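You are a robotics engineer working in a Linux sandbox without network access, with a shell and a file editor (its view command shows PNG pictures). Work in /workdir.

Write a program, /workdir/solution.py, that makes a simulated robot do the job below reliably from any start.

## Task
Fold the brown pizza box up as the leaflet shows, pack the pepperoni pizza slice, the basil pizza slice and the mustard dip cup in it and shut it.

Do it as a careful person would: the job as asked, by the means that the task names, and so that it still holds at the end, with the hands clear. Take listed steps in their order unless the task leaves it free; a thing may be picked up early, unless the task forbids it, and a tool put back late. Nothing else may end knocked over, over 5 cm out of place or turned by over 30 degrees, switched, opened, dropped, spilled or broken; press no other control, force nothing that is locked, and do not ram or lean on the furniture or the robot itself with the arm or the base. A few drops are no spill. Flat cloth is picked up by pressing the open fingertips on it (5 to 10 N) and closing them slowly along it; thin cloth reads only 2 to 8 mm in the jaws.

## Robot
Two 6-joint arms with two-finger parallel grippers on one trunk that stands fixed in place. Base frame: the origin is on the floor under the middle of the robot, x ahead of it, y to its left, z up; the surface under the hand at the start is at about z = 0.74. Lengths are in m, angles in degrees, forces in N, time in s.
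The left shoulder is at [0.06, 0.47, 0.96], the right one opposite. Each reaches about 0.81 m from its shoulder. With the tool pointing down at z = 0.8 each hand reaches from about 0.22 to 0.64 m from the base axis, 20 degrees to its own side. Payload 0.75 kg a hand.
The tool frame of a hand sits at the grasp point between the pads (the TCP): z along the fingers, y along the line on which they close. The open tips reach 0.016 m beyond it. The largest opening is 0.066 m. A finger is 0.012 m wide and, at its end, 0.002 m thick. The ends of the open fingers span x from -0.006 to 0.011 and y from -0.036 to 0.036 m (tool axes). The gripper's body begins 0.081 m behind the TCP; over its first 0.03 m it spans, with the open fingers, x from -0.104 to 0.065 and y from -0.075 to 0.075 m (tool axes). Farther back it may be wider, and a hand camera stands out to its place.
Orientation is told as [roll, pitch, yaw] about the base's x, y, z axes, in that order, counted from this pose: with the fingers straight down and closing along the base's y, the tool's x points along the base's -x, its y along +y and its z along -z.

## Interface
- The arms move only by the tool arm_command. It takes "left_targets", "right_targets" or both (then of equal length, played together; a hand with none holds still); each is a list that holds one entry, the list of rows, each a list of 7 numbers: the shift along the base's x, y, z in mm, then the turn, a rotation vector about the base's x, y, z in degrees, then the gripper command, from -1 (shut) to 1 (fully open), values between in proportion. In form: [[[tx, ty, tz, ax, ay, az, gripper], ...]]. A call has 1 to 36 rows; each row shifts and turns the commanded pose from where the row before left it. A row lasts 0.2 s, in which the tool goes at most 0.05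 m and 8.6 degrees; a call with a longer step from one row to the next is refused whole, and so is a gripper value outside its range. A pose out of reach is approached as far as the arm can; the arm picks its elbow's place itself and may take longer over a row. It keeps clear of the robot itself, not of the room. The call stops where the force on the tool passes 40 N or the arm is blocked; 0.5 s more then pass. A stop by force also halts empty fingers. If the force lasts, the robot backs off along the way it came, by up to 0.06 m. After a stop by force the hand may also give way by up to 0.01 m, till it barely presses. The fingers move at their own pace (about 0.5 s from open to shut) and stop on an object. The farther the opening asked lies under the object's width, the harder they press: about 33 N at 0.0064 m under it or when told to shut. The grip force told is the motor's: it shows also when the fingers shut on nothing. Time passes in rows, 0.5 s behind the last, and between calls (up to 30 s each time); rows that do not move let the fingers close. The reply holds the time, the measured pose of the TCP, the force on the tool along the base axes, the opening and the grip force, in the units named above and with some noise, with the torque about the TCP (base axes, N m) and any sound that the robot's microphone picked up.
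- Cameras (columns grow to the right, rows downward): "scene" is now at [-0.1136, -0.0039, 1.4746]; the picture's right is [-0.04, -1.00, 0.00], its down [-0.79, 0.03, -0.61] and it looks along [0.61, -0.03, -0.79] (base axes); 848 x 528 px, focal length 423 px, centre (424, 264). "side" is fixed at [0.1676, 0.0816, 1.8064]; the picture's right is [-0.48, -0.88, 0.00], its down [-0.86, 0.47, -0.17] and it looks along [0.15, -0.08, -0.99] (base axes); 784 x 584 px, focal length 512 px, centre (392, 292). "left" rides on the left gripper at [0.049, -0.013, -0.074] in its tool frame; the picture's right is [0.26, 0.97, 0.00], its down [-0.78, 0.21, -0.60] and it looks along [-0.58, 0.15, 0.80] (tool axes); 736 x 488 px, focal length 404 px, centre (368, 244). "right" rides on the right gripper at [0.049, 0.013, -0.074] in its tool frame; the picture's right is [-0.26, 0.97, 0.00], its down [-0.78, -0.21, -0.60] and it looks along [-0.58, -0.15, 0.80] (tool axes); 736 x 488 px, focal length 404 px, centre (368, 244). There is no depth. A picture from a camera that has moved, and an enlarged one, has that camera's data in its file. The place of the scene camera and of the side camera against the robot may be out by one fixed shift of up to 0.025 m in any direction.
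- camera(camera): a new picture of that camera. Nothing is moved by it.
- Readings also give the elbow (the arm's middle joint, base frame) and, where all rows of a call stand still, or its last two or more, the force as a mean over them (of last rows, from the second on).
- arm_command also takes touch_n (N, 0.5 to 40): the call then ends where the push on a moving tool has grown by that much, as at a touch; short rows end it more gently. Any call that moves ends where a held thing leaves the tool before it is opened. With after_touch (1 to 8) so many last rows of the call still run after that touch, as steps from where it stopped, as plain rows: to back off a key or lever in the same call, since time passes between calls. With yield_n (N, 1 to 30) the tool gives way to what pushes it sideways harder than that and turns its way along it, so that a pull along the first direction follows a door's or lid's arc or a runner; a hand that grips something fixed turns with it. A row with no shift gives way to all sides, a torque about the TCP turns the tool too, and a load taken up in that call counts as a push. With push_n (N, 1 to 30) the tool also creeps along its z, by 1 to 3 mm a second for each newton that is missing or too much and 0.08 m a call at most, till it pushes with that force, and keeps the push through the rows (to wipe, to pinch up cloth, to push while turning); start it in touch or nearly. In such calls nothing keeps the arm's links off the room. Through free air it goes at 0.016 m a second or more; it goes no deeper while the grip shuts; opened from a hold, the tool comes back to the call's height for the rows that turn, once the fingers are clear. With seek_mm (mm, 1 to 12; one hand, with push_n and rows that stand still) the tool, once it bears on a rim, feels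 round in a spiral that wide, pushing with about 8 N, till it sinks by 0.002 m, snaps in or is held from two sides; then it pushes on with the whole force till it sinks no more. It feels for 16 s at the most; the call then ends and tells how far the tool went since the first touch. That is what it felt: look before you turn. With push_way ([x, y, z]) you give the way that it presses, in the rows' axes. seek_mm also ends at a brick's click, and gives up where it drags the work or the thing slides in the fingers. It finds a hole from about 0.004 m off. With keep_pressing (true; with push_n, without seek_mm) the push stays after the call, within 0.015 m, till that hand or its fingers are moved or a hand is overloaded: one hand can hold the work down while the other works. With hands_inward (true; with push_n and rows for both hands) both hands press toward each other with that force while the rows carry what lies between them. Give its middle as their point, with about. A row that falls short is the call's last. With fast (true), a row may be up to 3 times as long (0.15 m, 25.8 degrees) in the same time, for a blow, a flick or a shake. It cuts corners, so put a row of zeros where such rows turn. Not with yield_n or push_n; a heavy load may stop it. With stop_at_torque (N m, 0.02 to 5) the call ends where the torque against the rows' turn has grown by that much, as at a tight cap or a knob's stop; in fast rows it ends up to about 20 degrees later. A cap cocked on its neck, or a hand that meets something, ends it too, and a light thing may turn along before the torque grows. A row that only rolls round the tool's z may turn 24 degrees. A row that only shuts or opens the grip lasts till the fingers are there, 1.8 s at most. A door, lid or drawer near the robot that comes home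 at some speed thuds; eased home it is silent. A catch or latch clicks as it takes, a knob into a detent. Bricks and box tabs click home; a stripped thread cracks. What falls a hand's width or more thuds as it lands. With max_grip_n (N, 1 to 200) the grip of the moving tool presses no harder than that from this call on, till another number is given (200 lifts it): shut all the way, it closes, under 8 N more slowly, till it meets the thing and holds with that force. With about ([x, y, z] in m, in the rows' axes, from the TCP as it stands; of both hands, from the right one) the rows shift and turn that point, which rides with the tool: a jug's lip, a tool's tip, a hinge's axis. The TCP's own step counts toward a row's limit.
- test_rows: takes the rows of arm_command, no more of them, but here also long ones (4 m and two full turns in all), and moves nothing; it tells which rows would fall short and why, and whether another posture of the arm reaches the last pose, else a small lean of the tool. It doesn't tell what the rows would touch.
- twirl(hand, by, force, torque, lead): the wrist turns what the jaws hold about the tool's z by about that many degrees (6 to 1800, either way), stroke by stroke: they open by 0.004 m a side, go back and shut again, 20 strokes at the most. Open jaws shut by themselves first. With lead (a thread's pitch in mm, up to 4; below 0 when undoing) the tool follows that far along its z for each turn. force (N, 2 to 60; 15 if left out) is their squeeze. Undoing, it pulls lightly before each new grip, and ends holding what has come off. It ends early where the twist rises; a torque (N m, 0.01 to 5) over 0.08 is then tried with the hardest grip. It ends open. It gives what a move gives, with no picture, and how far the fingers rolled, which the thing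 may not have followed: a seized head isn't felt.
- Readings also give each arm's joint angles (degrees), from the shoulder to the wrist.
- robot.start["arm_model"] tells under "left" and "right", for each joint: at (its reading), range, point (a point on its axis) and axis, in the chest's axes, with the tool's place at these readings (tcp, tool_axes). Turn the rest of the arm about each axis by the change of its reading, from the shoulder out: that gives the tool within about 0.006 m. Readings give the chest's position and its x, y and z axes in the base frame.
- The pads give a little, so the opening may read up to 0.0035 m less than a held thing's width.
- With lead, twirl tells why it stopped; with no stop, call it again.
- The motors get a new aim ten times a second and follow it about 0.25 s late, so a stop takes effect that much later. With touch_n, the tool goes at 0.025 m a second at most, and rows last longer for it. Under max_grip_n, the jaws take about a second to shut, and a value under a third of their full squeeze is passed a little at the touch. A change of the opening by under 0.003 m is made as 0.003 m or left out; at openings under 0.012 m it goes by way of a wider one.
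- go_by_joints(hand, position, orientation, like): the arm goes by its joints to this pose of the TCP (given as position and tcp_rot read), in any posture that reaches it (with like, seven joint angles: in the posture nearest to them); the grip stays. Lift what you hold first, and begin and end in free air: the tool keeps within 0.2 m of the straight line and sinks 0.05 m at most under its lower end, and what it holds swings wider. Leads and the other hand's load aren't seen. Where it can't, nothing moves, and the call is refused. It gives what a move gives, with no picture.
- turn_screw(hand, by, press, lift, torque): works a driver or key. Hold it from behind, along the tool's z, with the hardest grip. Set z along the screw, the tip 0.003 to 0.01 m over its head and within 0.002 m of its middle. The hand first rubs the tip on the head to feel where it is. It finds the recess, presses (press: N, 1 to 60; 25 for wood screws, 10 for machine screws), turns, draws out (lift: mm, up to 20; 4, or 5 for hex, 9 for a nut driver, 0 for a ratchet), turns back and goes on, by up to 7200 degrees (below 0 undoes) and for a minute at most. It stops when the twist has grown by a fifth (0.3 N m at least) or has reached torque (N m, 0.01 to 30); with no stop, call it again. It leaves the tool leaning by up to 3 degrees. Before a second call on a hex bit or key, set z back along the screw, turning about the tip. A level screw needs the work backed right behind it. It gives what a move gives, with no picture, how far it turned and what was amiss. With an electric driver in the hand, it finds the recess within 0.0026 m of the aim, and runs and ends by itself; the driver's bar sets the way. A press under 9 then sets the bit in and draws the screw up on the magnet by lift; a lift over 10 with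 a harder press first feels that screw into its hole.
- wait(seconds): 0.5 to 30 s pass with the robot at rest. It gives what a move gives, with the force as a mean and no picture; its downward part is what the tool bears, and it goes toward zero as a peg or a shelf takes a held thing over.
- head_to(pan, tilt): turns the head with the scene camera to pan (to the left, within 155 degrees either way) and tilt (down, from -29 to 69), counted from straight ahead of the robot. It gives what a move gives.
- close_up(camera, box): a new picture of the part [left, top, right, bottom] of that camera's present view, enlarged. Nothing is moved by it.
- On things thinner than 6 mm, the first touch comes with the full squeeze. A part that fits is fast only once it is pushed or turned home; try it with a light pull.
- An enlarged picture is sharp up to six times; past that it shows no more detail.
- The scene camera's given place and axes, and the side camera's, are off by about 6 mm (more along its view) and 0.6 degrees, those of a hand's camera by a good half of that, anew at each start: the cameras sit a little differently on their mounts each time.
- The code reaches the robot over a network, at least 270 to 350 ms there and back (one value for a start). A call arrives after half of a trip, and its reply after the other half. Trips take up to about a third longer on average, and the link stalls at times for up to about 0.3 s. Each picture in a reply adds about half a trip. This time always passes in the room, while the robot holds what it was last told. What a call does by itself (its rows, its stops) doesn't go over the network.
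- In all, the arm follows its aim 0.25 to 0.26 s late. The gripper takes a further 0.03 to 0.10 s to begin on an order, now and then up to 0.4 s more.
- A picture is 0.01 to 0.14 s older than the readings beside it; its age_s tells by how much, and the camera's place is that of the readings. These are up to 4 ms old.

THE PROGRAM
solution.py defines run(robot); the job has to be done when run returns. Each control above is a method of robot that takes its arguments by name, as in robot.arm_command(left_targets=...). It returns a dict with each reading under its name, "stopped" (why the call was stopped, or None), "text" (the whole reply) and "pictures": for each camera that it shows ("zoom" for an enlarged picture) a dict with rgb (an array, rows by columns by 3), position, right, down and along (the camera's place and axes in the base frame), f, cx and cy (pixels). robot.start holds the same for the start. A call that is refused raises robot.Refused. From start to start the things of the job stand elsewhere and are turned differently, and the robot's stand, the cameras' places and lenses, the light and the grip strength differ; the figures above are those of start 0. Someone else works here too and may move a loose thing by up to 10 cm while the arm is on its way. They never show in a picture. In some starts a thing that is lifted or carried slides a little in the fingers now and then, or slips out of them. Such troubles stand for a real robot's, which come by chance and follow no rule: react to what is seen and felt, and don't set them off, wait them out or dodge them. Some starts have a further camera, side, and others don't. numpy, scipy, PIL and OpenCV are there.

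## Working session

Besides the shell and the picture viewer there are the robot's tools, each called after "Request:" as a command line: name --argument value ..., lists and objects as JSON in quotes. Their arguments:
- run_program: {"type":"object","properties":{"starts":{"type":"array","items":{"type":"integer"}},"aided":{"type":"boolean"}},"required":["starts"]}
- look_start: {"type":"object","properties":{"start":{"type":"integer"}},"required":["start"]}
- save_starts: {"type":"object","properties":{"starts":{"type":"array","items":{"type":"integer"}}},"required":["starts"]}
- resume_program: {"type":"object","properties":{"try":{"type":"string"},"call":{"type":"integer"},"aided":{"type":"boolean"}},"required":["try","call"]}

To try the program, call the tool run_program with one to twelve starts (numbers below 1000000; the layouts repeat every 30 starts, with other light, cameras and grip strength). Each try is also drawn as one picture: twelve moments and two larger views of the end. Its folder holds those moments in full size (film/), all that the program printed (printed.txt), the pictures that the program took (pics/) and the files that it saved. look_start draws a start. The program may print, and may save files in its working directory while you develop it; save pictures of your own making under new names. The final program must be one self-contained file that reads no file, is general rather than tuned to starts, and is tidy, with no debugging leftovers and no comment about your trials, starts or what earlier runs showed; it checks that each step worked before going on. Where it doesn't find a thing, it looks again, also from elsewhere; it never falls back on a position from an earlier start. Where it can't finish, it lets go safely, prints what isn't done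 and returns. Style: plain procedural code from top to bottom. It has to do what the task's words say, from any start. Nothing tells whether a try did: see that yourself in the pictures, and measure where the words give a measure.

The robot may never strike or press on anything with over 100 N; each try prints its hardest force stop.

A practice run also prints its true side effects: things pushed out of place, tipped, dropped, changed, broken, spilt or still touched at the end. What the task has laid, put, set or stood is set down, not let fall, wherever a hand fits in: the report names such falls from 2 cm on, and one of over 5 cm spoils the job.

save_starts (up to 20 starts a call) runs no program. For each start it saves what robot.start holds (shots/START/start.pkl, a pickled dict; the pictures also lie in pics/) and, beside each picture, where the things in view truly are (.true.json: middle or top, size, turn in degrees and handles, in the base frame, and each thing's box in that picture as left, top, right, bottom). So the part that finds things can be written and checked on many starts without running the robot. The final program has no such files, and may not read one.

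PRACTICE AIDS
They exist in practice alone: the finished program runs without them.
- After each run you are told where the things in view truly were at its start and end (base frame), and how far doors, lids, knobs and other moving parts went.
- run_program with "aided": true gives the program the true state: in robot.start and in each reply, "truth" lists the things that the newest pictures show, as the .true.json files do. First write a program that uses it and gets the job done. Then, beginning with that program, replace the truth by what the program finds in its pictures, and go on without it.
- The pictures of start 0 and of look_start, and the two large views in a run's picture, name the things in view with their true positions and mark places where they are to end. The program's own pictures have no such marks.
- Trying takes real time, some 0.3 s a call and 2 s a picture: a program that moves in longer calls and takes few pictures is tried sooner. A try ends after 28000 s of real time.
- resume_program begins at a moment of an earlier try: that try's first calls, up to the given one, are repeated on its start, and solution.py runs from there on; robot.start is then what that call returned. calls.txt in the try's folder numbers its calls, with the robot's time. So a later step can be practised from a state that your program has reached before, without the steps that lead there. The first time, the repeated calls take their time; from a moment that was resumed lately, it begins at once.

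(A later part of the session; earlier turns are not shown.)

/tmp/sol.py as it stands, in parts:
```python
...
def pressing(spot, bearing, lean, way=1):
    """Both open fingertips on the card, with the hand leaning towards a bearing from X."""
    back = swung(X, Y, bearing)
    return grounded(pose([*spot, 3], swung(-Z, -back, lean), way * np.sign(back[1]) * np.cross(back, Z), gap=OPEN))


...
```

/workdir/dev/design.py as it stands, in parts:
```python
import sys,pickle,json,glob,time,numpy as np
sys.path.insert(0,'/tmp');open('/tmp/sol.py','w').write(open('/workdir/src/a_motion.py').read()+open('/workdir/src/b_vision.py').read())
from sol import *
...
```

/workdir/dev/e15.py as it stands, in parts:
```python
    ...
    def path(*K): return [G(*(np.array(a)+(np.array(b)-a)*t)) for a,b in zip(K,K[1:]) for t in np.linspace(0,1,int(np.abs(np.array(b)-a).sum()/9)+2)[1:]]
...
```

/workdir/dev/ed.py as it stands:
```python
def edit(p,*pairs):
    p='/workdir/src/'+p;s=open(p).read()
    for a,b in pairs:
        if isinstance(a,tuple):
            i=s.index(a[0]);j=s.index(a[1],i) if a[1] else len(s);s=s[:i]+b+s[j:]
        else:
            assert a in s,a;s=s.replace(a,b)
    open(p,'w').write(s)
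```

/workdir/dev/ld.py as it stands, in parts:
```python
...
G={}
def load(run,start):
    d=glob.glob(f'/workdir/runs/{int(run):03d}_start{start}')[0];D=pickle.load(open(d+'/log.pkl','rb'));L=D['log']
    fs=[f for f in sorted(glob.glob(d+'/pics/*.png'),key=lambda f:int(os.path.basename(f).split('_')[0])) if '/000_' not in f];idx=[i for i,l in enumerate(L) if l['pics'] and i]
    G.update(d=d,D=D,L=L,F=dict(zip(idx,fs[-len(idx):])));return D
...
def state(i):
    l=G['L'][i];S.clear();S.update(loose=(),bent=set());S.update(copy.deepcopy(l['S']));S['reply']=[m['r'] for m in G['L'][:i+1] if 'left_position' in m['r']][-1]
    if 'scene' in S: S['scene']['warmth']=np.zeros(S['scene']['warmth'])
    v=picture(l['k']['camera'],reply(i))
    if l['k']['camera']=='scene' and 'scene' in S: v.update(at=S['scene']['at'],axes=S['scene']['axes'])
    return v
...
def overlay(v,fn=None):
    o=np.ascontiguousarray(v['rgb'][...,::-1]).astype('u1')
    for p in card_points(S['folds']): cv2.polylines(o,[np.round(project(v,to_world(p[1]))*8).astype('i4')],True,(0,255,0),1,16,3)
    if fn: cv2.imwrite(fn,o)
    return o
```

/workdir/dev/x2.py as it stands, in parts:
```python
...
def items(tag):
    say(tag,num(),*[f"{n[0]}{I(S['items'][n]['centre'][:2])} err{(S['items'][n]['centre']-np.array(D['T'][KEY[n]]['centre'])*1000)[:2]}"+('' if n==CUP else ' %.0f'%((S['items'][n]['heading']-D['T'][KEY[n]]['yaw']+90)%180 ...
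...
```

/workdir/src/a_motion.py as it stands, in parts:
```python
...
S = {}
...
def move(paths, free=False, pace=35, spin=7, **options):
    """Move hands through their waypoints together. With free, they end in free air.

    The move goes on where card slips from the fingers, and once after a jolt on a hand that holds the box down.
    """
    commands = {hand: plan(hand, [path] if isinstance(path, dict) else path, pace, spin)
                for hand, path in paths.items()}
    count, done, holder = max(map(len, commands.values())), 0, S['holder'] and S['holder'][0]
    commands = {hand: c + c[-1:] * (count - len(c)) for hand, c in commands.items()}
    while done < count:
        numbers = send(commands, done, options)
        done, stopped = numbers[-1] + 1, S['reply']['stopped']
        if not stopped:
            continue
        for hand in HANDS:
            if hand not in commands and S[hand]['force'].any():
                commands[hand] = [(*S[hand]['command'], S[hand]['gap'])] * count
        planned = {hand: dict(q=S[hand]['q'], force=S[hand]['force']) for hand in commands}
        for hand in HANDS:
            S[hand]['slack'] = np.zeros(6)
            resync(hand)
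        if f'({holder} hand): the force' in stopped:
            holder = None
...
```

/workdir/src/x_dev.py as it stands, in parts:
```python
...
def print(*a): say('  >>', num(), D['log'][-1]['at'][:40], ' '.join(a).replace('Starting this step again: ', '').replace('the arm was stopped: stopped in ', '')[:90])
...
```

```bash
cd /workdir && ./o | cut -c1-150 | grep -v "^0 \|^1 \|^2 \|^3 "
```

```text
== 096_start163
4 far front ear ok #208 490s (337 101 3) err(0 -0) 0.3 | seen ffe=88 | true ls=90 lfe=87
5 near front ear ok #227 553s (371 75 1) err(-0 -1) -0.1 | seen nfe=86 | true rs=86 rfe=86
6 far back ear ok #246 612s (376 20 -0) err(0 0) -0.5 | seen fbe=84 | true ls=87 lbe=85
7 near back ear ok #258 652s (376 19 -0) err(-0 0) -0.3 | seen nbe=86 | true rbe=86
   TXT #294 lock_front:1240 heard: click, click
8 fold and lock the  ok #301 757s (375 20 0) err(-0 -0) 0.3 | seen fw=90 wt=90 iw=90 | true rs=90 rfe=90 iw=90 wt=89 fw=89 ls=90 lfe=90
9 raise the back wal ok #325 838s (375 21 1) err(-0 0) -0.2 | seen bw=41 l=19 | true bw=41 l=18
10 far wing of the li ok #339 884s (375 21 1) err(-1 -0) -0.1 | seen bw=43 l=13 fw=87 | true lf=-8 llw=86
11 near wing of the l ok #353 932s (375 21 1) err(0 0) 0.2 | seen l=10 nw=95 | true rlw=87 l=13 lf=-14
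12 flap of the lid ok #367 978s (375 21 1) err(-0 -0) -0.2 | seen bw=33 l=17 f=75 | true bw=34 l=16 lf=74
  >> #402 pause:310<holds_item:754<carry:783<set_d the basil slice is not in the fingers.
13 pack the slices an ok #424 1091s (375 21 1) err(0 -0) -0.2 | seen | true 
14 shut the box ok #440 1152s (374 22 1) err(0 0) -0.1 | seen bw=90 l=88 f=90 | true rbe=90 bw=90 l=92 lf=88 lbe=90
END #440 1152.4
== 096_start240
4 far front ear ok #207 477s (346 98 4) err(1 0) -0.0 | seen ffe=88 | true lfe=87 ls=92
5 near front ear ok #226 539s (372 73 0) err(0 1) 0.6 | seen nfe=86 | true rfe=86 rs=88
6 far back ear ok #245 598s (380 17 -2) err(0 0) 0.8 | seen fbe=83 | true ls=87 lbe=84
7 near back ear ok #264 660s (371 15 -1) err(1 0) 0.8 | seen nbe=86 | true rbe=86
   TXT #301 lock_front:1240 heard: click, click
8 fold and lock the  ok #308 767s (369 15 -0) err(0 1) 0.1 | seen fw=90 wt=90 iw=90 | true iw=91 wt=88 fw=89 rfe=90 lfe=90 rs=91 ls=90
9 raise the back wal ok #332 848s (369 15 -0) err(0 0) 0.4 | seen bw=38 l=24 | true bw=38 l=23
10 far wing of the li ok #346 894s (369 16 -0) err(1 1) 0.2 | seen bw=42 l=15 fw=89 | true l=21 lf=-10 llw=87
11 near wing of the l ok #360 942s (368 16 -0) err(-0 0) 0.4 | seen bw=40 nw=91 | true rlw=87 l=17
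12 flap of the lid ok #374 988s (368 15 -0) err(1 0) 0.1 | seen bw=29 l=22 f=73 | true bw=29 l=21 lf=72
13 pack the slices an ok #430 1092s (368 15 -0) err(1 0) 0.1 | seen | true 
14 shut the box ok #446 1154s (368 18 -0) err(1 1) 0.2 | seen bw=90 l=89 f=90 | true rbe=90 bw=90 l=92 lf=88 lbe=90
END #446 1154.0
== 096_start241
4 far front ear ok #211 501s (339 102 3) err(-0 -0) -0.3 | seen ffe=88 | true lfe=87 ls=92
5 near front ear ok #230 562s (369 72 1) err(-0 1) 0.3 | seen nfe=86 | true rfe=86
6 far back ear ok #249 622s (376 19 -0) err(-1 0) 0.0 | seen fbe=86 | true lbe=86 ls=89
7 near back ear ok #261 661s (375 17 0) err(-0 0) 0.5 | seen nbe=86 | true rbe=86 rs=84
   TXT #305 lock_front:1240 heard: click, click
8 fold and lock the  ok #312 780s (372 16 1) err(-0 1) -0.2 | seen fw=90 wt=90 iw=90 | true rs=90 rfe=90 fw=89 wt=90 iw=90 lfe=90
9 raise the back wal ok #336 860s (373 15 1) err(0 1) 0.0 | seen bw=41 l=20 | true bw=42 l=19
10 far wing of the li ok #350 906s (373 14 1) err(0 0) -0.2 | seen bw=44 l=11 fw=87 | true l=15 llw=87 lf=-12
11 near wing of the l ok #364 953s (373 13 1) err(-0 -0) 0.0 | seen nw=97 | true rlw=87 l=14 lf=-14
12 flap of the lid ok #378 999s (373 12 0) err(-1 1) 0.3 | seen bw=30 l=19 f=74 | true bw=32 l=18 lf=73
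13 pack the slices an ok #434 1104s (373 12 0) err(-1 1) 0.3 | seen | true 
14 shut the box ok #450 1165s (372 12 1) err(-0 0) -0.4 | seen bw=90 l=90 f=90 | true rbe=90 bw=90 l=93 lbe=90 lf=87
END #450 1165.2
== 096_start244
4 far front ear ok #202 453s (343 102 3) err(-1 -0) -0.0 | seen ffe=87 | true ls=92 lfe=85
5 near front ear ok #221 513s (370 71 1) err(0 -0) -0.4 | seen nfe=86 | true rs=86 rfe=86
6 far back ear ok #240 570s (376 19 0) err(0 0) -0.1 | seen fbe=84 | true lbe=85 ls=87
7 near back ear ok #252 608s (375 20 0) err(-0 1) -0.1 | seen nbe=86 | true rbe=86
8 fold and lock the  FAIL #299 723s (375 -19 1) err(1 1) -0.4 | seen wt=90 iw=90 | true wt=2
   TXT #342 lock_front:1240 heard: click, click
8 fold and lock the  ok #349 846s (371 9 1) err(0 1) -0.4 | seen fw=90 | true rs=90 rfe=90 ls=90 iw=88 wt=91 fw=89 lfe=90
9 raise the back wal ok #373 924s (372 9 1) err(1 1) -0.0 | seen bw=41 l=19 | true bw=42 l=19
10 far wing of the li FAIL #387 969s (371 8 1) err(0 1) -0.2 | seen bw=43 l=10 fw=17 | true l=14 llw=87 lf=-13
10 far wing of the li ok #401 1013s (371 9 1) err(0 0) -0.3 | seen bw=33 l=12 fw=87 | true bw=31 l=16
11 near wing of the l ok #415 1058s (371 9 2) err(-0 0) 0.3 | seen bw=36 nw=95 | true bw=35 rlw=87 l=13 lf=-10
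12 flap of the lid ok #430 1105s (371 9 1) err(0 0) 0.1 | seen bw=30 l=19 f=93 | true bw=31 l=17 lf=75
13 pack the slices an ok #486 1202s (371 9 1) err(0 0) 0.1 | seen | true 
14 shut the box ok #502 1262s (370 12 2) err(-0 -0) 0.2 | seen bw=90 l=88 f=90 | true rbe=90 bw=90 l=92 lbe=90 lf=88
END #502 1262.0
== 096_start246
4 far front ear ok #224 516s (338 -102 -1) err(-0 2) 0.0 | seen ffe=88 | true rs=91 rfe=86
5 near front ear ok #243 577s (374 -73 0) err(-1 1) 0.6 | seen nfe=86 | true ls=86 lfe=86
6 far back ear ok #262 635s (377 -18 1) err(1 1) 0.4 | seen fbe=84 | true rs=87 rbe=85
7 near back ear ok #274 674s (377 -17 1) err(1 0) 0.3 | seen nbe=86 | true lbe=86
   TXT #314 lock_front:1240 heard: click, click
8 fold and lock the  ok #322 788s (373 -15 0) err(-0 1) 0.5 | seen fw=90 wt=90 iw=90 | true ls=90 lfe=90 fw=89 wt=90 iw=89 rs=90 rfe=90
9 raise the back wal ok #346 867s (374 -16 0) err(0 0) 0.4 | seen bw=42 l=18 | true l=18 bw=41
10 far wing of the li ok #360 912s (373 -13 1) err(1 1) 0.9 | seen l=9 fw=87 | true l=14 lf=-12 rlw=87
11 near wing of the l ok #374 959s (373 -13 0) err(1 0) 0.7 | seen l=11 nw=103 | true llw=88 lf=-10
12 flap of the lid ok #388 1004s (373 -13 1) err(-0 0) 0.2 | seen bw=31 l=16 f=74 | true l=15 bw=31 lf=74
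  >> #407 scene_view:523<look_round:693<find_item: the pepperoni slice has moved.
13 pack the slices an ok #475 1154s (372 -13 1) err(-0 0) 0.2 | seen | true 
14 shut the box ok #491 1214s (372 -14 1) err(0 2) 0.1 | seen bw=90 l=90 f=90 | true lbe=90 l=94 bw=90 lf=86 rbe=90
END #491 1214.3
== 096_start248
  >> #57 pause:310<holds_item:754<carry:783<pick_ the basil slice is not in the fingers.
4 far front ear ok #205 456s (342 100 0) err(-0 0) -0.1 | seen ffe=86 | true ls=89 lfe=85
5 near front ear ok #224 516s (371 77 0) err(0 0) -0.0 | seen nfe=86 | true rs=86 rfe=85
6 far back ear ok #243 573s (376 19 -0) err(0 0) -0.5 | seen fbe=84 | true lbe=85 ls=87
7 near back ear ok #255 611s (376 19 -0) err(0 0) -0.4 | seen nbe=86 | true rbe=85
   TXT #291 lock_front:1240 heard: click, click
8 fold and lock the  ok #298 711s (371 15 0) err(0 1) 0.1 | seen fw=90 wt=90 iw=90 | true iw=90 wt=89 rs=91 fw=89 rfe=90 ls=90 lfe=90
9 raise the back wal ok #322 789s (372 16 1) err(-0 1) -0.5 | seen bw=41 l=19 | true bw=42 l=18
10 far wing of the li ok #336 834s (373 14 1) err(1 1) 0.1 | seen l=14 fw=87 | true bw=38 lf=-9 llw=87
11 near wing of the l ok #350 879s (372 15 2) err(0 1) 0.7 | seen bw=42 l=11 nw=98 | true bw=41 l=13 rlw=87 lf=-14
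12 flap of the lid ok #364 925s (373 14 2) err(1 1) 0.4 | seen bw=31 l=18 f=74 | true bw=32 l=17 lf=74
13 pack the slices an ok #424 1036s (373 14 2) err(1 1) 0.4 | seen | true 
14 shut the box ok #440 1097s (372 15 2) err(0 1) -0.4 | seen bw=90 l=89 f=90 | true bw=90 rbe=90 lbe=90 l=93 lf=87
END #440 1096.8
```

```bash
cd /workdir && ./o 096 246 | head -12 | cut -c1-170; python - <<'E'
import sys;sys.path.insert(0,'/workdir/dev')
from ld import *
D=load(96,246);L=G['L']
for i,l in enumerate(L):
    if l['r'].get('stopped'): print(i,l['at'],l['r']['stopped'])
E
python dev/tr.py 96 244 253 300 fw,wt,iw | cut -c1-150
```

```text
== 096_start246
0 find the blank and ok #38 60s (442 -53 15) err(0 0) 0.0 | seen | true 
1 make room for the  ok #107 223s (405 -100 1) err(2 1) 0.7 | seen | true 
2 near side wall ok #159 346s (414 -41 2) err(0 0) 0.7 | seen ns=89 nfe=-25 nbe=-25 | true ls=90 lfe=-24 lbe=-24
3 far side wall ok #212 479s (338 -103 -2) err(-1 1) 0.8 | seen fs=89 ffe=-41 fbe=-41 | true rs=95 rfe=-41 rbe=-41
4 far front ear ok #224 516s (338 -102 -1) err(-0 2) 0.0 | seen ffe=88 | true rs=91 rfe=86
5 near front ear ok #243 577s (374 -73 0) err(-1 1) 0.6 | seen nfe=86 | true ls=86 lfe=86
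6 far back ear ok #262 635s (377 -18 1) err(1 1) 0.4 | seen fbe=84 | true rs=87 rbe=85
7 near back ear ok #274 674s (377 -17 1) err(1 0) 0.3 | seen nbe=86 | true lbe=86
   TXT #314 lock_front:1240 heard: click, click
8 fold and lock the  ok #322 788s (373 -15 0) err(-0 1) 0.5 | seen fw=90 wt=90 iw=90 | true ls=90 lfe=90 fw=89 wt=90 iw=89 rs=90 rfe=90
9 raise the back wal ok #346 867s (374 -16 0) err(0 0) 0.4 | seen bw=42 l=18 | true l=18 bw=41
314 lock_front:1240<fold_front:1266<try_to:982<run:1563<<module>:75<_run_c stopped in row 2 (left hand): the force on the tool passed its limit at 40 N (the readings are from after the stop); the commanded pose is now the measured one
253 locate:917 296 fw=0 wt=-0 iw=-0
254 press:948  r(-0 -31 31) lag(-0 -1 5) F(1 -1 1) g66 fw=0 wt=-0 iw=-0
255 locate:917 298 fw=0 wt=-0 iw=-0
256 press:950  r(1 -28 5) lag(1 2 0) F(-2 -2 18) g66 fw=0 wt=-0 iw=-0
257 locate:917 300 fw=0 wt=-0 iw=-0
258 engage:1081  l(-2 206 11) lag(-2 0 3) F(1 -1 1) g66 r(1 -29 5) lag(1 2 0) F(-3 -4 21) g66 fw=0 wt=-0 iw=-0
259 engage:1082  l(3 204 -0) lag(3 -2 0) F(-2 1 8) g66 r(1 -29 5) lag(1 2 0) F(-2 -3 18) g66 fw=0 wt=-0 iw=-0
260 engage:1084  l(2 200 -0) lag(2 -0 0) F(-2 10 4) g66 r(1 -28 5) lag(1 2 0) F(-3 -9 23) g66 fw=0 wt=-0 iw=-0
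261 prise:1099  l(3 183 50) lag(1 -4 0) F(2 2 -2) g66 r(1 -28 5) lag(1 2 0) F(-3 -7 25) g66 fw=5 wt=7 iw=4
262 prise:1100  l(8 222 35) lag(6 14 -5) F(2 -1 -1) g66 r(7 -33 6) lag(8 -2 1) F(1 3 4) g66 fw=0 wt=1 iw=-2
263 locate:917 307 fw=0 wt=1 iw=-2
264 engage:1081  l(4 223 -0) lag(4 17 -9) F(-1 2 14) g66 r(5 -32 6) lag(8 -2 1) F(0 1 2) g66 fw=0 wt=1 iw=-2
265 engage:1082  l(1 202 -0) lag(1 -4 1) F(-3 3 11) g66 r(5 -32 6) lag(8 -3 1) F(1 2 2) g66 fw=0 wt=1 iw=-2
266 engage:1084  l(-5 186 0) lag(-5 -15 0) F(-2 2 2) g66 r(-1 -27 6) lag(1 2 1) F(0 0 -0) g66 fw=-0 wt=2 iw=-1
267 prise:1099  l(-13 153 51) lag(-8 -19 1) F(1 -1 -3) g66 r(-1 -27 6) lag(2 2 1) F(-1 0 0) g66 fw=-0 wt=2 iw=-1
268 prise:1100  l(-7 191 38) lag(-1 -2 -2) F(4 -3 -2) g66 r(5 -32 6) lag(8 -2 1) F(1 2 2) g66 fw=0 wt=2 iw=-1
269 locate:917 313 fw=0 wt=2 iw=-1
270 engage:1081  l(-0 203 8) lag(-0 0 -1) F(1 -0 1) g66 r(9 -43 6) lag(8 -3 1) F(1 2 3) g66 fw=0 wt=2 iw=-1
271 engage:1082  l(-2 203 0) lag(-2 -0 1) F(-3 3 14) g66 r(9 -43 6) lag(8 -3 1) F(1 1 2) g66 fw=0 wt=2 iw=-1
272 engage:1084  l(-1 195 0) lag(-1 -3 -0) F(-2 6 6) g66 r(9 -43 6) lag(8 -3 1) F(-1 -1 3) g66 fw=0 wt=2 iw=-1
273 crease_front:1198  l(-1 94 87) lag(-1 -6 0) F(-2 4 -0) g30 r(8 -43 6) lag(8 -3 1) F(-0 0 2) g66 fw=0 wt=2 iw=-1
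274 crease_front:1200  l(-1 185 52) lag(0 -2 -1) F(2 -3 -2) g66 r(8 -43 6) lag(8 -4 1) F(-0 2 2) g66 fw=0 wt=2 iw=-1
275 crease_front:1201  l(0 194 96) lag(1 -2 -2) F(1 -0 -2) g66 r(8 -43 6) lag(8 -4 1) F(-0 1 3) g66 fw=0 wt=2 iw=-1
276 roll_front:1218  l(-1 195 58) lag(-1 2 0) F(0 -0 1) g57 r(8 -44 6) lag(8 -4 1) F(0 1 3) g66 fw=0 wt=2 iw=-1
277 roll_front:1220  l(-0 95 92) lag(-0 -4 2) F(-2 2 -0) g57 r(8 -44 6) lag(8 -4 1) F(-1 -0 3) g66 fw=0 wt=2 iw=-1
278 roll_front:1225  l(-3 65 27) lag(-3 -1 -5) F(-2 3 1) g35 r(8 -44 6) lag(8 -4 1) F(-1 0 2) g66 fw=0 wt=2 iw=-1
279 lock_front:1236  l(0 69 12) lag(0 -3 0) F(-2 2 0) g29 r(8 -44 6) lag(8 -4 1) F(1 0 1) g66 fw=0 wt=2 iw=-1
280 lock_front:1240  l(-1 96 9) lag(-1 0 -4) F(2 -3 -2) g0 r(8 -44 6) lag(8 -4 1) F(-1 1 2) g66 fw=0 wt=2 iw=-1
281 lock_front:1241  l(-3 96 9) lag(-3 1 -3) F(0 -0 -2) g30 r(8 -44 6) lag(8 -4 1) F(-1 1 2) g66 fw=0 wt=2 iw=-1
282 lock_front:1236  l(-1 70 12) lag(-1 -2 -0) F(-1 2 1) g27 r(8 -44 6) lag(8 -4 1) F(-0 -1 2) g66 fw=0 wt=2 iw=-1
283 lock_front:1240  l(-1 96 9) lag(-1 0 -3) F(3 -4 -3) g0 r(8 -44 6) lag(8 -4 1) F(-1 1 2) g66 fw=0 wt=2 iw=-1
284 lock_front:1241  l(-2 96 9) lag(-2 1 -3) F(2 -3 -3) g30 r(8 -44 6) lag(8 -4 1) F(0 0 1) g66 fw=0 wt=2 iw=-1
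285 lock_front:1236  l(0 70 12) lag(0 -2 -0) F(-2 3 1) g27 r(8 -44 6) lag(8 -4 1) F(-1 -1 2) g66 fw=0 wt=2 iw=-1
286 lock_front:1240  l(-1 96 8) lag(-1 0 -4) F(2 -3 -3) g0 r(8 -44 6) lag(8 -4 1) F(0 1 2) g66 fw=0 wt=2 iw=-1
287 lock_front:1241  l(-2 97 9) lag(-2 1 -3) F(-0 0 -1) g30 r(8 -44 6) lag(8 -4 1) F(0 1 2) g66 fw=0 wt=2 iw=-1
288 lock_front:1236  l(-0 70 11) lag(-0 -2 -1) F(-2 3 1) g27 r(8 -44 6) lag(8 -4 1) F(-2 -0 2) g66 fw=0 wt=2 iw=-1
289 lock_front:1240  l(-1 96 7) lag(-1 1 -4) F(3 -4 -2) g0 r(8 -44 6) lag(8 -4 1) F(0 1 2) g66 fw=0 wt=2 iw=-1
290 lock_front:1241  l(-1 96 8) lag(-1 1 -4) F(2 -2 -1) g30 r(8 -44 6) lag(8 -4 1) F(-0 0 1) g66 fw=0 wt=2 iw=-1
291 lock_front:1245  l(2 97 59) lag(2 1 -0) F(1 -0 1) g66 r(8 -44 6) lag(8 -4 1) F(0 1 2) g66 fw=-0 wt=2 iw=-1
292 lock_front:1246  l(-9 104 33) lag(-9 8 -18) F(0 0 3) g66 r(8 -44 6) lag(8 -4 1) F(-0 2 2) g66 fw=-0 wt=2 iw=-1
293 lock_front:1247  l(-8 102 34) lag(-8 6 -17) F(-0 -1 -2) g66 r(8 -44 6) lag(8 -4 1) F(-0 1 2) g66 fw=-0 wt=2 iw=-1
294 let_go:974  r(8 -44 6) lag(8 -4 1) F(-0 -1 2) g66 fw=0 wt=2 iw=-1
295 let_go:974  iw=-1
296 locate:917 342 iw=-1
297 locate:917 343 iw=-1
298 fold_front:1268 344 iw=-1
299 locate:917 345 iw=-1
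300 locate:917 346 iw=-1
```

```bash
cd /workdir && python - <<'E'
import sys;sys.path.insert(0,'/workdir/dev')
from ld import *
for n in (163,240,241,244,246,248):
    D=load(96,n);L=G['L']
    for i,l in enumerate(L):
        if l['r'].get('stopped'): print(n,i,l['at'][:40],l['r']['stopped'][:150])
D=load(96,244);L=G['L']
for i in range(258,268):
    r=L[i]['r']; print(i,L[i]['at'][:20],r.get('clock'),r.get('right_position'),r.get('right_tcp_rot'),r.get('right_joint angles'),r.get('right_ft_force'),r.get('left_position'),[k for k in r if k not in L[258]['r']])
E
grep -n "#26[0-9]" runs/096_start244/out.txt; sed -n 258,266p runs/096_start244/calls.txt;  python dev/tr.py 96 246 306 318 fw,wt,iw | cut -c1-150
```

```text
163 400 carry:782<set_down:790<pack:1408<try_to: stopped in row 4 (left hand): the held thing left the tool; the commanded pose is now the measured one
240 299 lock_front:1236<fold_front:1266<try_to:9 stopped in row 4 (left hand): the held thing left the tool; the commanded pose is now the measured one
241 300 lock_front:1236<fold_front:1266<try_to:9 stopped in row 4 (left hand): the held thing left the tool; the commanded pose is now the measured one
244 340 lock_front:1236<fold_front:1266<try_to:9 stopped in row 4 (left hand): the held thing left the tool; the commanded pose is now the measured one
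246 314 lock_front:1240<fold_front:1266<try_to:9 stopped in row 2 (left hand): the force on the tool passed its limit at 40 N (the readings are from after the stop); the commanded pose is now the mea
248 55 carry:782<pick_up:776<shift_item:808<try stopped in row 3 (left hand): the held thing left the tool; the commanded pose is now the measured one
248 287 roll_front:1225<fold_front:1262<try_to:9 stopped in row 20 (left hand): the held thing left the tool; the commanded pose is now the measured one
258 engage:1081<prise:10 621.7 [0.387, -0.0202, 0.7635] [-2.6, 31.3, -95.4] [46.6, 44.1, 0.0, 87.6, 43.0, 31.4, 107.3] [-2.6, -4.3, 20.6] [0.3755, 0.1903, 0.7719] []
259 engage:1082<prise:10 623.4 [0.3871, -0.0202, 0.7635] [-2.6, 31.3, -95.4] [46.6, 44.1, 0.0, 87.6, 43.0, 31.5, 107.3] [-1.8, -2.7, 18.2] [0.3798, 0.188, 0.7609] ["right joints allow a turn about the tool's z of"]
260 engage:1084<prise:10 625.0 [0.3872, -0.0201, 0.7635] [-2.6, 31.6, -95.5] [46.6, 44.1, 0.0, 87.7, 43.5, 31.3, 106.8] [-3.1, -8.8, 23.3] [0.3798, 0.1843, 0.7609] ["right joints allow a turn about the tool's z of"]
261 prise:1099<crease_fr 628.2 [0.3873, -0.0201, 0.7635] [-2.6, 31.6, -95.5] [46.6, 44.1, 0.0, 87.8, 43.5, 31.2, 106.9] [-3.3, -7.5, 24.8] [0.3806, 0.167, 0.8116] ["right joints allow a turn about the tool's z of"]
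262 prise:1100<crease_fr 631.2 [0.3934, -0.0243, 0.7642] [-2.8, 31.6, -96.3] [45.8, 44.1, 0.0, 87.7, 43.6, 31.4, 106.8] [0.9, 2.7, 3.6] [0.3866, 0.2062, 0.7948] ["right joints allow a turn about the tool's z of"]
263 scene_view:523<card_ None None None None None None ['2.98 times; it has an f, cx and cy of its own']
264 engage:1081<prise:10 633.0 [0.3936, -0.0245, 0.7642] [-2.8, 31.6, -96.4] [45.8, 44.1, 0.0, 87.8, 43.6, 31.4, 106.8] [0.2, 1.5, 1.7] [0.3867, 0.2055, 0.7599] []
265 engage:1082<prise:10 634.7 [0.3936, -0.0246, 0.7642] [-2.8, 31.6, -96.4] [45.7, 44.1, 0.0, 87.8, 43.7, 31.4, 106.7] [0.5, 1.6, 2.2] [0.382, 0.1852, 0.761] ["right joints allow a turn about the tool's z of"]
266 engage:1084<prise:10 636.3 [0.3875, -0.0198, 0.7645] [-2.7, 31.7, -95.6] [46.6, 44.0, 0.0, 87.8, 43.7, 31.2, 106.8] [0.3, 0.1, -0.2] [0.3744, 0.1688, 0.7615] ["right joints allow a turn about the tool's z of"]
267 prise:1099<crease_fr 639.6 [0.3876, -0.0198, 0.7644] [-2.6, 31.7, -95.6] [46.6, 44.0, 0.0, 87.8, 43.7, 31.2, 106.8] [-0.7, 0.0, 0.5] [0.3661, 0.1358, 0.8126] ["right joints allow a turn about the tool's z of"]
258 621.7 s arm_command
259 623.4 s arm_command
260 625.0 s arm_command
261 628.2 s arm_command
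262 631.2 s arm_command
263 631.5 s close_up
264 633.0 s arm_command
265 634.7 s arm_command
266 636.3 s arm_command
306 roll_front:1225  l(2 -29 4) lag(3 2 -1) F(-0 -2 19) g66 r(3 65 35) lag(3 -1 3) F(-2 5 9) g34 fw=90 wt=98 iw=21
307 lock_front:1236  l(2 -29 4) lag(3 2 -1) F(-1 -3 19) g66 r(5 70 19) lag(5 -2 7) F(-2 4 8) g28 fw=90 wt=98 iw=50
308 lock_front:1236  l(2 -29 4) lag(3 2 -1) F(-2 -3 20) g66 r(5 70 16) lag(5 -1 4) F(-2 3 7) g28 fw=90 wt=98 iw=52
309 lock_front:1236  l(2 -29 4) lag(3 2 -1) F(-1 -3 19) g66 r(4 70 13) lag(4 -2 1) F(0 2 7) g28 fw=90 wt=98 iw=55
310 lock_front:1236  l(2 -29 4) lag(3 2 -1) F(-1 -3 20) g66 r(3 70 11) lag(3 -2 -1) F(2 0 5) g27 fw=90 wt=98 iw=57
311 lock_front:1240  l(1 -28 4) lag(2 3 -1) F(-1 -1 18) g66 r(1 95 10) lag(1 -0 -1) F(4 -2 0) g9 fw=90 wt=78 iw=102
312 lock_front:1241  l(1 -28 4) lag(2 3 -1) F(-2 -2 18) g66 r(-2 94 8) lag(-2 -1 -3) F(2 -2 -2) g30 fw=90 wt=79 iw=100
313 lock_front:1236  l(1 -28 4) lag(2 3 -1) F(-1 -2 19) g66 r(-2 71 11) lag(-2 -0 -1) F(-4 6 3) g28 fw=90 wt=79 iw=100
314 lock_front:1240  l(3 -29 4) lag(3 1 -1) F(-2 -2 2) g66 r(1 93 10) lag(1 -2 -1) F(-1 2 0) g10 fw=90 wt=80 iw=99
315 lock_front:1240  l(1 -28 4) lag(1 2 -1) F(1 -1 19) g66 r(-2 95 8) lag(-2 -0 -3) F(3 -4 -1) g9 fw=90 wt=82 iw=98
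316 lock_front:1241  l(1 -28 4) lag(1 2 -1) F(5 6 13) g66 r(-2 94 8) lag(-2 -1 -3) F(-1 1 -0) g30 fw=90 wt=82 iw=97
317 lock_front:1245  l(1 -29 4) lag(1 1 -1) F(4 7 13) g66 r(-2 96 57) lag(-2 -0 -2) F(1 1 2) g66 fw=90 wt=82 iw=97
318 lock_front:1246  l(1 -29 4) lag(1 1 -1) F(5 6 12) g66 r(1 94 50) lag(1 -2 -1) F(4 -4 24) g66 fw=89 wt=90 iw=89
```

```bash
cd /workdir && cat > solution.py <<'E'
def run(robot):
    print(robot.start['stopped'])
    print(robot.start['text'])
E
```

```text
(no output)
```

Request:
resume_program --try "096_start244" --call 262

```text
start 244: the program ran to its end; ended at 631 s after 0 calls; force stops 0; side effects: pizza box is still touched; picture: runs/097_start244/film.png
truly, at the start (base frame, m): brown pizza box middle [0.427, 0.039, 0.741], turned 173.0 degrees; pepperoni pizza slice middle [0.607, 0.314, 0.75], turned -76.0 degrees; brown pizza box inside top [0.427, 0.037, 0.743], turned 173.0 degrees; basil pizza slice middle [0.484, 0.37, 0.75], turned 163.0 degrees; mustard dip cup middle [0.521, -0.404, 0.754], turned 120.0 degrees; brown pizza box right back ear middle [0.295, -0.069, 0.741], turned to 0.0 degrees (shut 90.0, open 0.0); brown pizza box back wall middle [0.412, -0.084, 0.741], turned to -0.0 degrees (shut 90.0, open 0.0); brown pizza box right lid wing middle [0.29, -0.191, 0.741], turned to 0.0 degrees (shut 90.0, open 0.0); brown pizza box right side middle [0.31, 0.053, 0.741], turned to 0.0 degrees (shut 90.0, open 0.0); brown pizza box lid middle [0.398, -0.201, 0.741], turned to 0.0 degrees (shut 90.0, open 0.0); brown pizza box left back ear middle [0.529, -0.098, 0.741], turned to 0.0 degrees (shut 90.0, open 0.0); brown pizza box left lid wing middle [0.505, -0.217, 0.741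], turned to 0.0 degrees (shut 90.0, open 0.0); brown pizza box right front ear middle [0.325, 0.177, 0.741], turned to -0.0 degrees (shut 90.0, open 0.0); brown pizza box left side middle [0.544, 0.024, 0.741], turned to 0.0 degrees (shut 90.0, open 0.0); brown pizza box inner wall middle [0.448, 0.215, 0.741], turned to 0.0 degrees (shut 90.0, open 0.0); brown pizza box wall top middle [0.445, 0.188, 0.741], turned to -0.0 degrees (shut 90.0, open 0.0)
truly, at the end (base frame, m): brown pizza box middle [0.381, 0.02, 0.741], turned 180.0 degrees; pepperoni pizza slice middle [0.348, 0.457, 0.75], turned -76.0 degrees; brown pizza box inside top [0.381, 0.018, 0.743], turned 180.0 degrees; basil pizza slice middle [0.484, 0.37, 0.75], turned 163.0 degrees; mustard dip cup middle [0.521, 0.476, 0.754], turned 118.0 degrees; brown pizza box inner wall middle [0.382, 0.197, 0.742], turned to -1.5 degrees (shut 90.0, open 0.0); brown pizza box wall top middle [0.382, 0.171, 0.742], turned to 1.4 degrees (shut 90.0, open 0.0); brown pizza box back wall middle [0.381, -0.103, 0.741], turned to 0.0 degrees (shut 90.0, open 0.0); brown pizza box left back ear middle [0.449, -0.079, 0.767], turned to 84.9 degrees (shut 90.0, open 0.0); brown pizza box front wall middle [0.382, 0.143, 0.742], turned to 0.1 degrees (shut 90.0, open 0.0); brown pizza box right back ear middle [0.312, -0.078, 0.767], turned to 85.6 degrees (shut 90.0, open 0.0); brown pizza box left side middle [0.477, 0.019, 0.766], turned to 87.3 degrees (shut 90.0, open 0.0); brown pizza box right side middle [0.286, 0.02, 0.766], turned to 85.8 degrees (shut 90.0, open 0.0); brown pizza box left front ear middle [0.448, 0.118, 0.767], turned to 85.2 degrees (shut 90.0, open 0.0); brown pizza box right front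 ear middle [0.315, 0.118, 0.768], turned to 85.6 degrees (shut 90.0, open 0.0); brown pizza box lid middle [0.38, -0.221, 0.741], turned to -0.0 degrees (shut 90.0, open 0.0)
truly, parts that move: brown pizza box right back ear turns from 90 (shut) to 0 (open) degrees: 0 at the start, -53 to 162.1 on the way, 85.6 at the end; brown pizza box back wall turns from 90 (shut) to 0 (open) degrees: -0 at the start, -0 to -0 on the way, 0 at the end; brown pizza box right lid wing turns from 90 (shut) to 0 (open) degrees: 0 at the start, 0 to 0.1 on the way, 0.1 at the end; brown pizza box right side turns from 90 (shut) to 0 (open) degrees: 0 at the start, 0 to 152.9 on the way, 85.8 at the end; brown pizza box lid turns from 90 (shut) to 0 (open) degrees: 0 at the start, 0 to 0 on the way, -0 at the end; brown pizza box left back ear turns from 90 (shut) to 0 (open) degrees: 0 at the start, -67.5 to 161.2 on the way, 84.9 at the end; brown pizza box left lid wing turns from 90 (shut) to 0 (open) degrees: 0 at the start, 0 to 0.1 on the way, 0.1 at the end; brown pizza box right front ear turns from 90 (shut) to 0 (open) degrees: -0 at the start, -53 to 162.8 on the way, 85.6 at the end
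None
clock: 631.2
left_position: [0.3864, 0.2059, 0.7948]
left_tcp_rot: [-6.9, 1.3, -2.5]
left_ft_force: [1.8, -0.9, -0.7]
left_torque: [0.07, 0.05, -0.02]
left_grip_width: 0.066
left_grip_force: 0.0
left_joint angles: [35.9, 27.5, 0.0, 105.7, 9.4, 44.4, 26.8]
left_elbow: [0.215, 0.3579, 1.199]
right_position: [0.3932, -0.0245, 0.7642]
right_tcp_rot: [-2.8, 31.6, -96.3]
right_ft_force: [2.3, 1.4, 2.4]
right_torque: [0.01, 0.05, 0.07]
right_grip_width: 0.066
right_grip_force: 0.1
right_joint angles: [45.8, 44.1, 0.0, 87.7, 43.6, 31.4, 106.8]
right_elbow: [0.2349, -0.2901, 1.134]
left joints allow a turn about the tool's z of: [200.0, -150.0]
right joints allow a turn about the tool's z of: [70.0, -280.0]
chest position: [-0.0002, -0.0001, 0.96]
chest axes: [[1.0, 0.0, 0.0], [0.0, 1.0, 0.0], [0.0, 0.0, 1.0]]
head pan, tilt: [-0.1, 54.9]
```

```bash
cd /workdir && sed -n 266,269p runs/096_start244/calls.txt && cat > dev/hf.py <<'E'
import pickle,glob,numpy as np,collections
rat=[];n=0
for f in sorted(glob.glob('/workdir/runs/*/log.pkl')):
    if int(f.split('/')[-2][:3])<55: continue
    try: D=pickle.load(open(f,'rb'))
    except Exception as e: continue
    L=D['log'];prev={}
    for i,l in enumerate(L):
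        r=l['r']
        if 'left_ft_force' not in r: continue
        for h,(fi,q,F) in l['tips'].items():
            if F[2]<-9.5 and fi==0 and not l['at'].startswith(('drag','lock_front:124','shut','press_')):
                fz=r[h+'_ft_force'][2]
                if not r.get('stopped'):
                    rat.append((fz,-F[2]))
                    if fz<7 and prev.get(h,99)>=7: print(f.split('/')[-2],i+D['n0'],l['at'][:40],h,'plan %.0f read %.1f prev %.1f'%(-F[2],fz,prev.get(h,99)))
                prev[h]=fz
            else: prev.pop(h,None)
        if r.get('stopped') and 'force' in r['stopped']: print('   STOP',f.split('/')[-2],i+D['n0'],l['at'][:30],r['stopped'][:60])
a=np.array(rat);print(len(a))
for p in sorted(set(a[:,1].round(1))):
    v=a[a[:,1].round(1)==p,0]
    if len(v)>30: print(p,len(v),np.percentile(v,[0,1,3,10,50,90,100]).round(1))
E
python dev/hf.py
```

```text
266 636.3 s arm_command
267 639.6 s arm_command
268 642.0 s arm_command
269 642.3 s close_up
   STOP 055_start0 177 pinch_and_bend:1049<fold_ear:1 stopped in row 11 (left hand): the force on the tool passed 
   STOP 055_start0 194 pinch_and_bend:1049<fold_ear:1 stopped in row 11 (left hand): the force on the tool passed 
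   STOP 055_start0 211 pinch_and_bend:1049<fold_ear:1 stopped in row 11 (left hand): the force on the tool passed 
   STOP 055_start1 232 pinch_and_bend:1049<fold_ear:1 stopped in row 11 (left hand): the force on the tool passed 
   STOP 055_start1 249 pinch_and_bend:1049<fold_ear:1 stopped in row 12 (left hand): the force on the tool passed 
   STOP 055_start1 266 pinch_and_bend:1049<fold_ear:1 stopped in row 12 (left hand): the force on the tool passed 
   STOP 055_start11 203 pinch_and_bend:1049<fold_ear:1 stopped in row 11 (left hand): the force on the tool passed 
   STOP 055_start11 220 pinch_and_bend:1049<fold_ear:1 stopped in row 11 (left hand): the force on the tool passed 
   STOP 055_start11 237 pinch_and_bend:1049<fold_ear:1 stopped in row 12 (left hand): the force on the tool passed 
   STOP 055_start18 234 pinch_and_bend:1049<fold_ear:1 stopped in row 11 (left hand): the force on the tool passed 
   STOP 055_start18 251 pinch_and_bend:1049<fold_ear:1 stopped in row 14 (left hand): the force on the tool passed 
   STOP 055_start3 234 pinch_and_bend:1049<fold_ear:1 stopped in row 11 (right hand): the force on the tool passed
   STOP 055_start3 251 pinch_and_bend:1049<fold_ear:1 stopped in row 12 (right hand): the force on the tool passed
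   STOP 055_start3 268 pinch_and_bend:1049<fold_ear:1 stopped in row 12 (right hand): the force on the tool passed
056_start3 319 fold_front:1118<try_to:914<run:1388<<mod right plan 15 read 1.8 prev 99.0
058_start3 301 fold_front:1115<try_to:915<run:1392<<mod left plan 14 read 5.7 prev 11.6
058_start3 305 fold_front:1115<try_to:915<run:1392<<mod left plan 14 read 5.1 prev 10.9
058_start3 309 fold_front:1115<try_to:915<run:1392<<mod left plan 14 read 5.5 prev 12.0
058_start3 313 fold_front:1115<try_to:915<run:1392<<mod left plan 14 read 6.6 prev 12.9
060_start3 325 fold_front:1450<try_to:919<run:1396<<mod right plan 15 read 2.0 prev 99.0
   STOP 068_start5 89 set_down:765<shift_item:786<tr stopped in row 5 (left hand): the force on the tool passed i
   STOP 076_start64 337 fold_front:1210<try_to:966<run stopped in row 2 (right hand): the force on the tool passed 
   STOP 077_start64 296 lock_front:1216<fold_front:124 stopped in row 3 (left hand): the force on the tool passed i
   STOP 077_start64 308 lock_front:1216<fold_front:124 stopped in row 2 (left hand): the force on the tool passed i
   STOP 081_start64 305 press:942<drag:1020<bring:1054 stopped in row 16 (right hand): the force on the tool passed
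081_start64 352 lock_front:1238<fold_front:1258<try_to:9 left plan 15 read 3.8 prev 99.0
081_start64 379 lock_front:1238<fold_front:1258<try_to:9 left plan 15 read 3.3 prev 99.0
096_start244 262 prise:1100<crease_front:1187<fold_front: right plan 14 read 3.6 prev 24.8
096_start244 282 lock_front:1236<fold_front:1266<try_to:9 right plan 14 read 2.0 prev 99.0
096_start244 285 lock_front:1236<fold_front:1266<try_to:9 right plan 14 read 1.5 prev 99.0
096_start244 288 lock_front:1236<fold_front:1266<try_to:9 right plan 14 read 2.2 prev 99.0
096_start244 294 let_go:974<fold_front:1267<try_to:982<ru right plan 14 read 1.7 prev 99.0
   STOP 096_start246 314 lock_front:1240<fold_front:126 stopped in row 2 (left hand): the force on the tool passed i
7077
10.0 633 [ 9.2 10.2 10.7 12.4 14.9 17.2 20.4]
12.0 1247 [ 8.7 12.4 13.3 14.5 16.9 18.9 33.8]
14.0 1893 [-0.2  3.6 12.  14.1 18.2 20.8 25.1]
15.0 45 [ 1.8  1.9  2.4 17.  22.  25.  27. ]
17.0 778 [17.3 18.6 19.7 20.8 23.1 25.6 30.4]
17.5 2477 [16.4 18.  18.9 20.1 22.7 25.1 30.9]
```

```bash
cd /workdir && python - <<'E'
import sys; sys.path.insert(0,'dev')
from ed import edit
edit('a_motion.py',
('''    The move goes on where card slips from the fingers, and once after a jolt on a hand that holds the box down.
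''','''    The move goes on where card slips from the fingers, and once where a hand that holds the box down is jolted
    or has stopped pressing.
'''),
('''        if not stopped:
            continue
''','''        if holder and not stopped and S['reply'][holder + '_ft_force'][2] < 5:
            stopped = f'in row {len(numbers)} ({holder} hand): the force has fallen away'
        if not stopped:
            continue
'''))
E
python dev/tr.py 96 244 380 402 llw,bw,l | cut -c1-150; python - <<'E'
import sys;sys.path.insert(0,'/workdir/dev')
from ld import *
D=load(96,244);L=G['L']
ims=[]
for i in (387,388,401):
    if i in G['F']:
        v=state(i);print(i,L[i]['at'],{k:round(float(a)) for k,a in S['folds'].items() if 'wing' in k or k in('lid','back wall')},S['bent'])
        ims.append(cv2.resize(overlay(v),(900,560)))
cv2.imwrite('/tmp/m.png',np.hstack(ims[:2]))
E
```

```text
380 pinch_and_bend:1140  l(2 25 6) lag(2 -1 1) F(1 0 23) g66 r(115 -213 171) lag(-2 1 1) F(1 1 2) g46 llw=0 l=19
381 pinch_and_bend:1141  l(2 25 6) lag(2 -1 1) F(1 -0 22) g66 r(115 -213 169) lag(-2 2 -2) F(-6 -1 1) g2 llw=0 l=18
382 pinch_and_bend:1142  l(1 24 6) lag(1 -1 1) F(-0 1 23) g66 r(69 -209 174) lag(3 -7 -4) F(5 2 -1) g2 llw=145 l=16
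383 pause:310  l(1 24 6) lag(1 -1 1) F(0 1 22) g66 r(68 -210 174) lag(3 -7 -3) F(4 2 -2) g2 llw=147 l=13
384 pinch_and_bend:1147  l(1 24 6) lag(2 -1 1) F(-1 1 23) g66 r(90 -228 277) lag(1 -1 -1) F(1 0 -2) g24 bw=41
385 let_go:974  l(1 24 6) lag(2 -1 1) F(-1 1 23) g66 bw=41 l=14
386 let_go:974  llw=87 l=14
387 locate:917 438 llw=87 l=14
388 locate:917 439 llw=87 l=14
389 press:948  l(-2 25 29) lag(-2 -0 3) F(1 0 2) g66 bw=41 l=14
390 locate:917 441 bw=41 l=14
391 press:950  l(1 23 6) lag(1 -2 1) F(-0 1 20) g66 bw=41 l=14
392 locate:917 443 bw=41 l=14
393 locate:917 444 bw=41 l=14
394 pinch_and_bend:1140  l(1 24 6) lag(1 -2 1) F(1 1 21) g66 r(116 -223 167) lag(-0 0 1) F(1 -1 1) g45 llw=87 l=14
395 pinch_and_bend:1141  l(1 24 6) lag(1 -2 1) F(-0 -0 21) g66 r(117 -223 168) lag(0 0 2) F(-3 -1 -0) g0 llw=87
396 pinch_and_bend:1142  l(1 24 6) lag(1 -2 1) F(0 2 21) g66 r(66 -220 170) lag(0 -1 0) F(3 2 -2) g0 llw=90 l=16
397 pause:310  l(1 24 6) lag(1 -2 1) F(-0 0 21) g66 r(65 -220 171) lag(-0 -1 1) F(2 2 -1) g0 llw=87 l=16
398 pinch_and_bend:1147  l(1 24 6) lag(1 -2 1) F(1 1 21) g66 r(90 -255 267) lag(0 0 -0) F(-0 0 -2) g24 bw=31
399 let_go:974  l(1 24 6) lag(1 -2 1) F(0 1 22) g66 bw=31
400 let_go:974  llw=87 l=16
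401 locate:917 453 llw=87 l=16
402 locate:917 454 llw=87 l=16
387 scene_view:523<card_view:530<locate:917<stands:1154<fold_wing:1355<try {'back wall': 41, 'lid': 19, 'near wing': 0, 'far wing': 88} {'wall top', 'far back ear', 'far front ear', 'near back ear', 'far wing', 'near front ear'}
388 scene_view:523<card_view:530<locate:917<bring:1055<hold_for_lid:1334<f {'back wall': 43, 'lid': 10, 'near wing': 0, 'far wing': 17} {'wall top', 'far back ear', 'far front ear', 'near back ear', 'far wing', 'near front ear'}
401 scene_view:523<card_view:530<locate:917<stands:1154<fold_wing:1355<try {'back wall': 44, 'lid': 9, 'near wing': 0, 'far wing': 88} {'wall top', 'far back ear', 'far front ear', 'near back ear', 'far wing', 'near front ear'}
```

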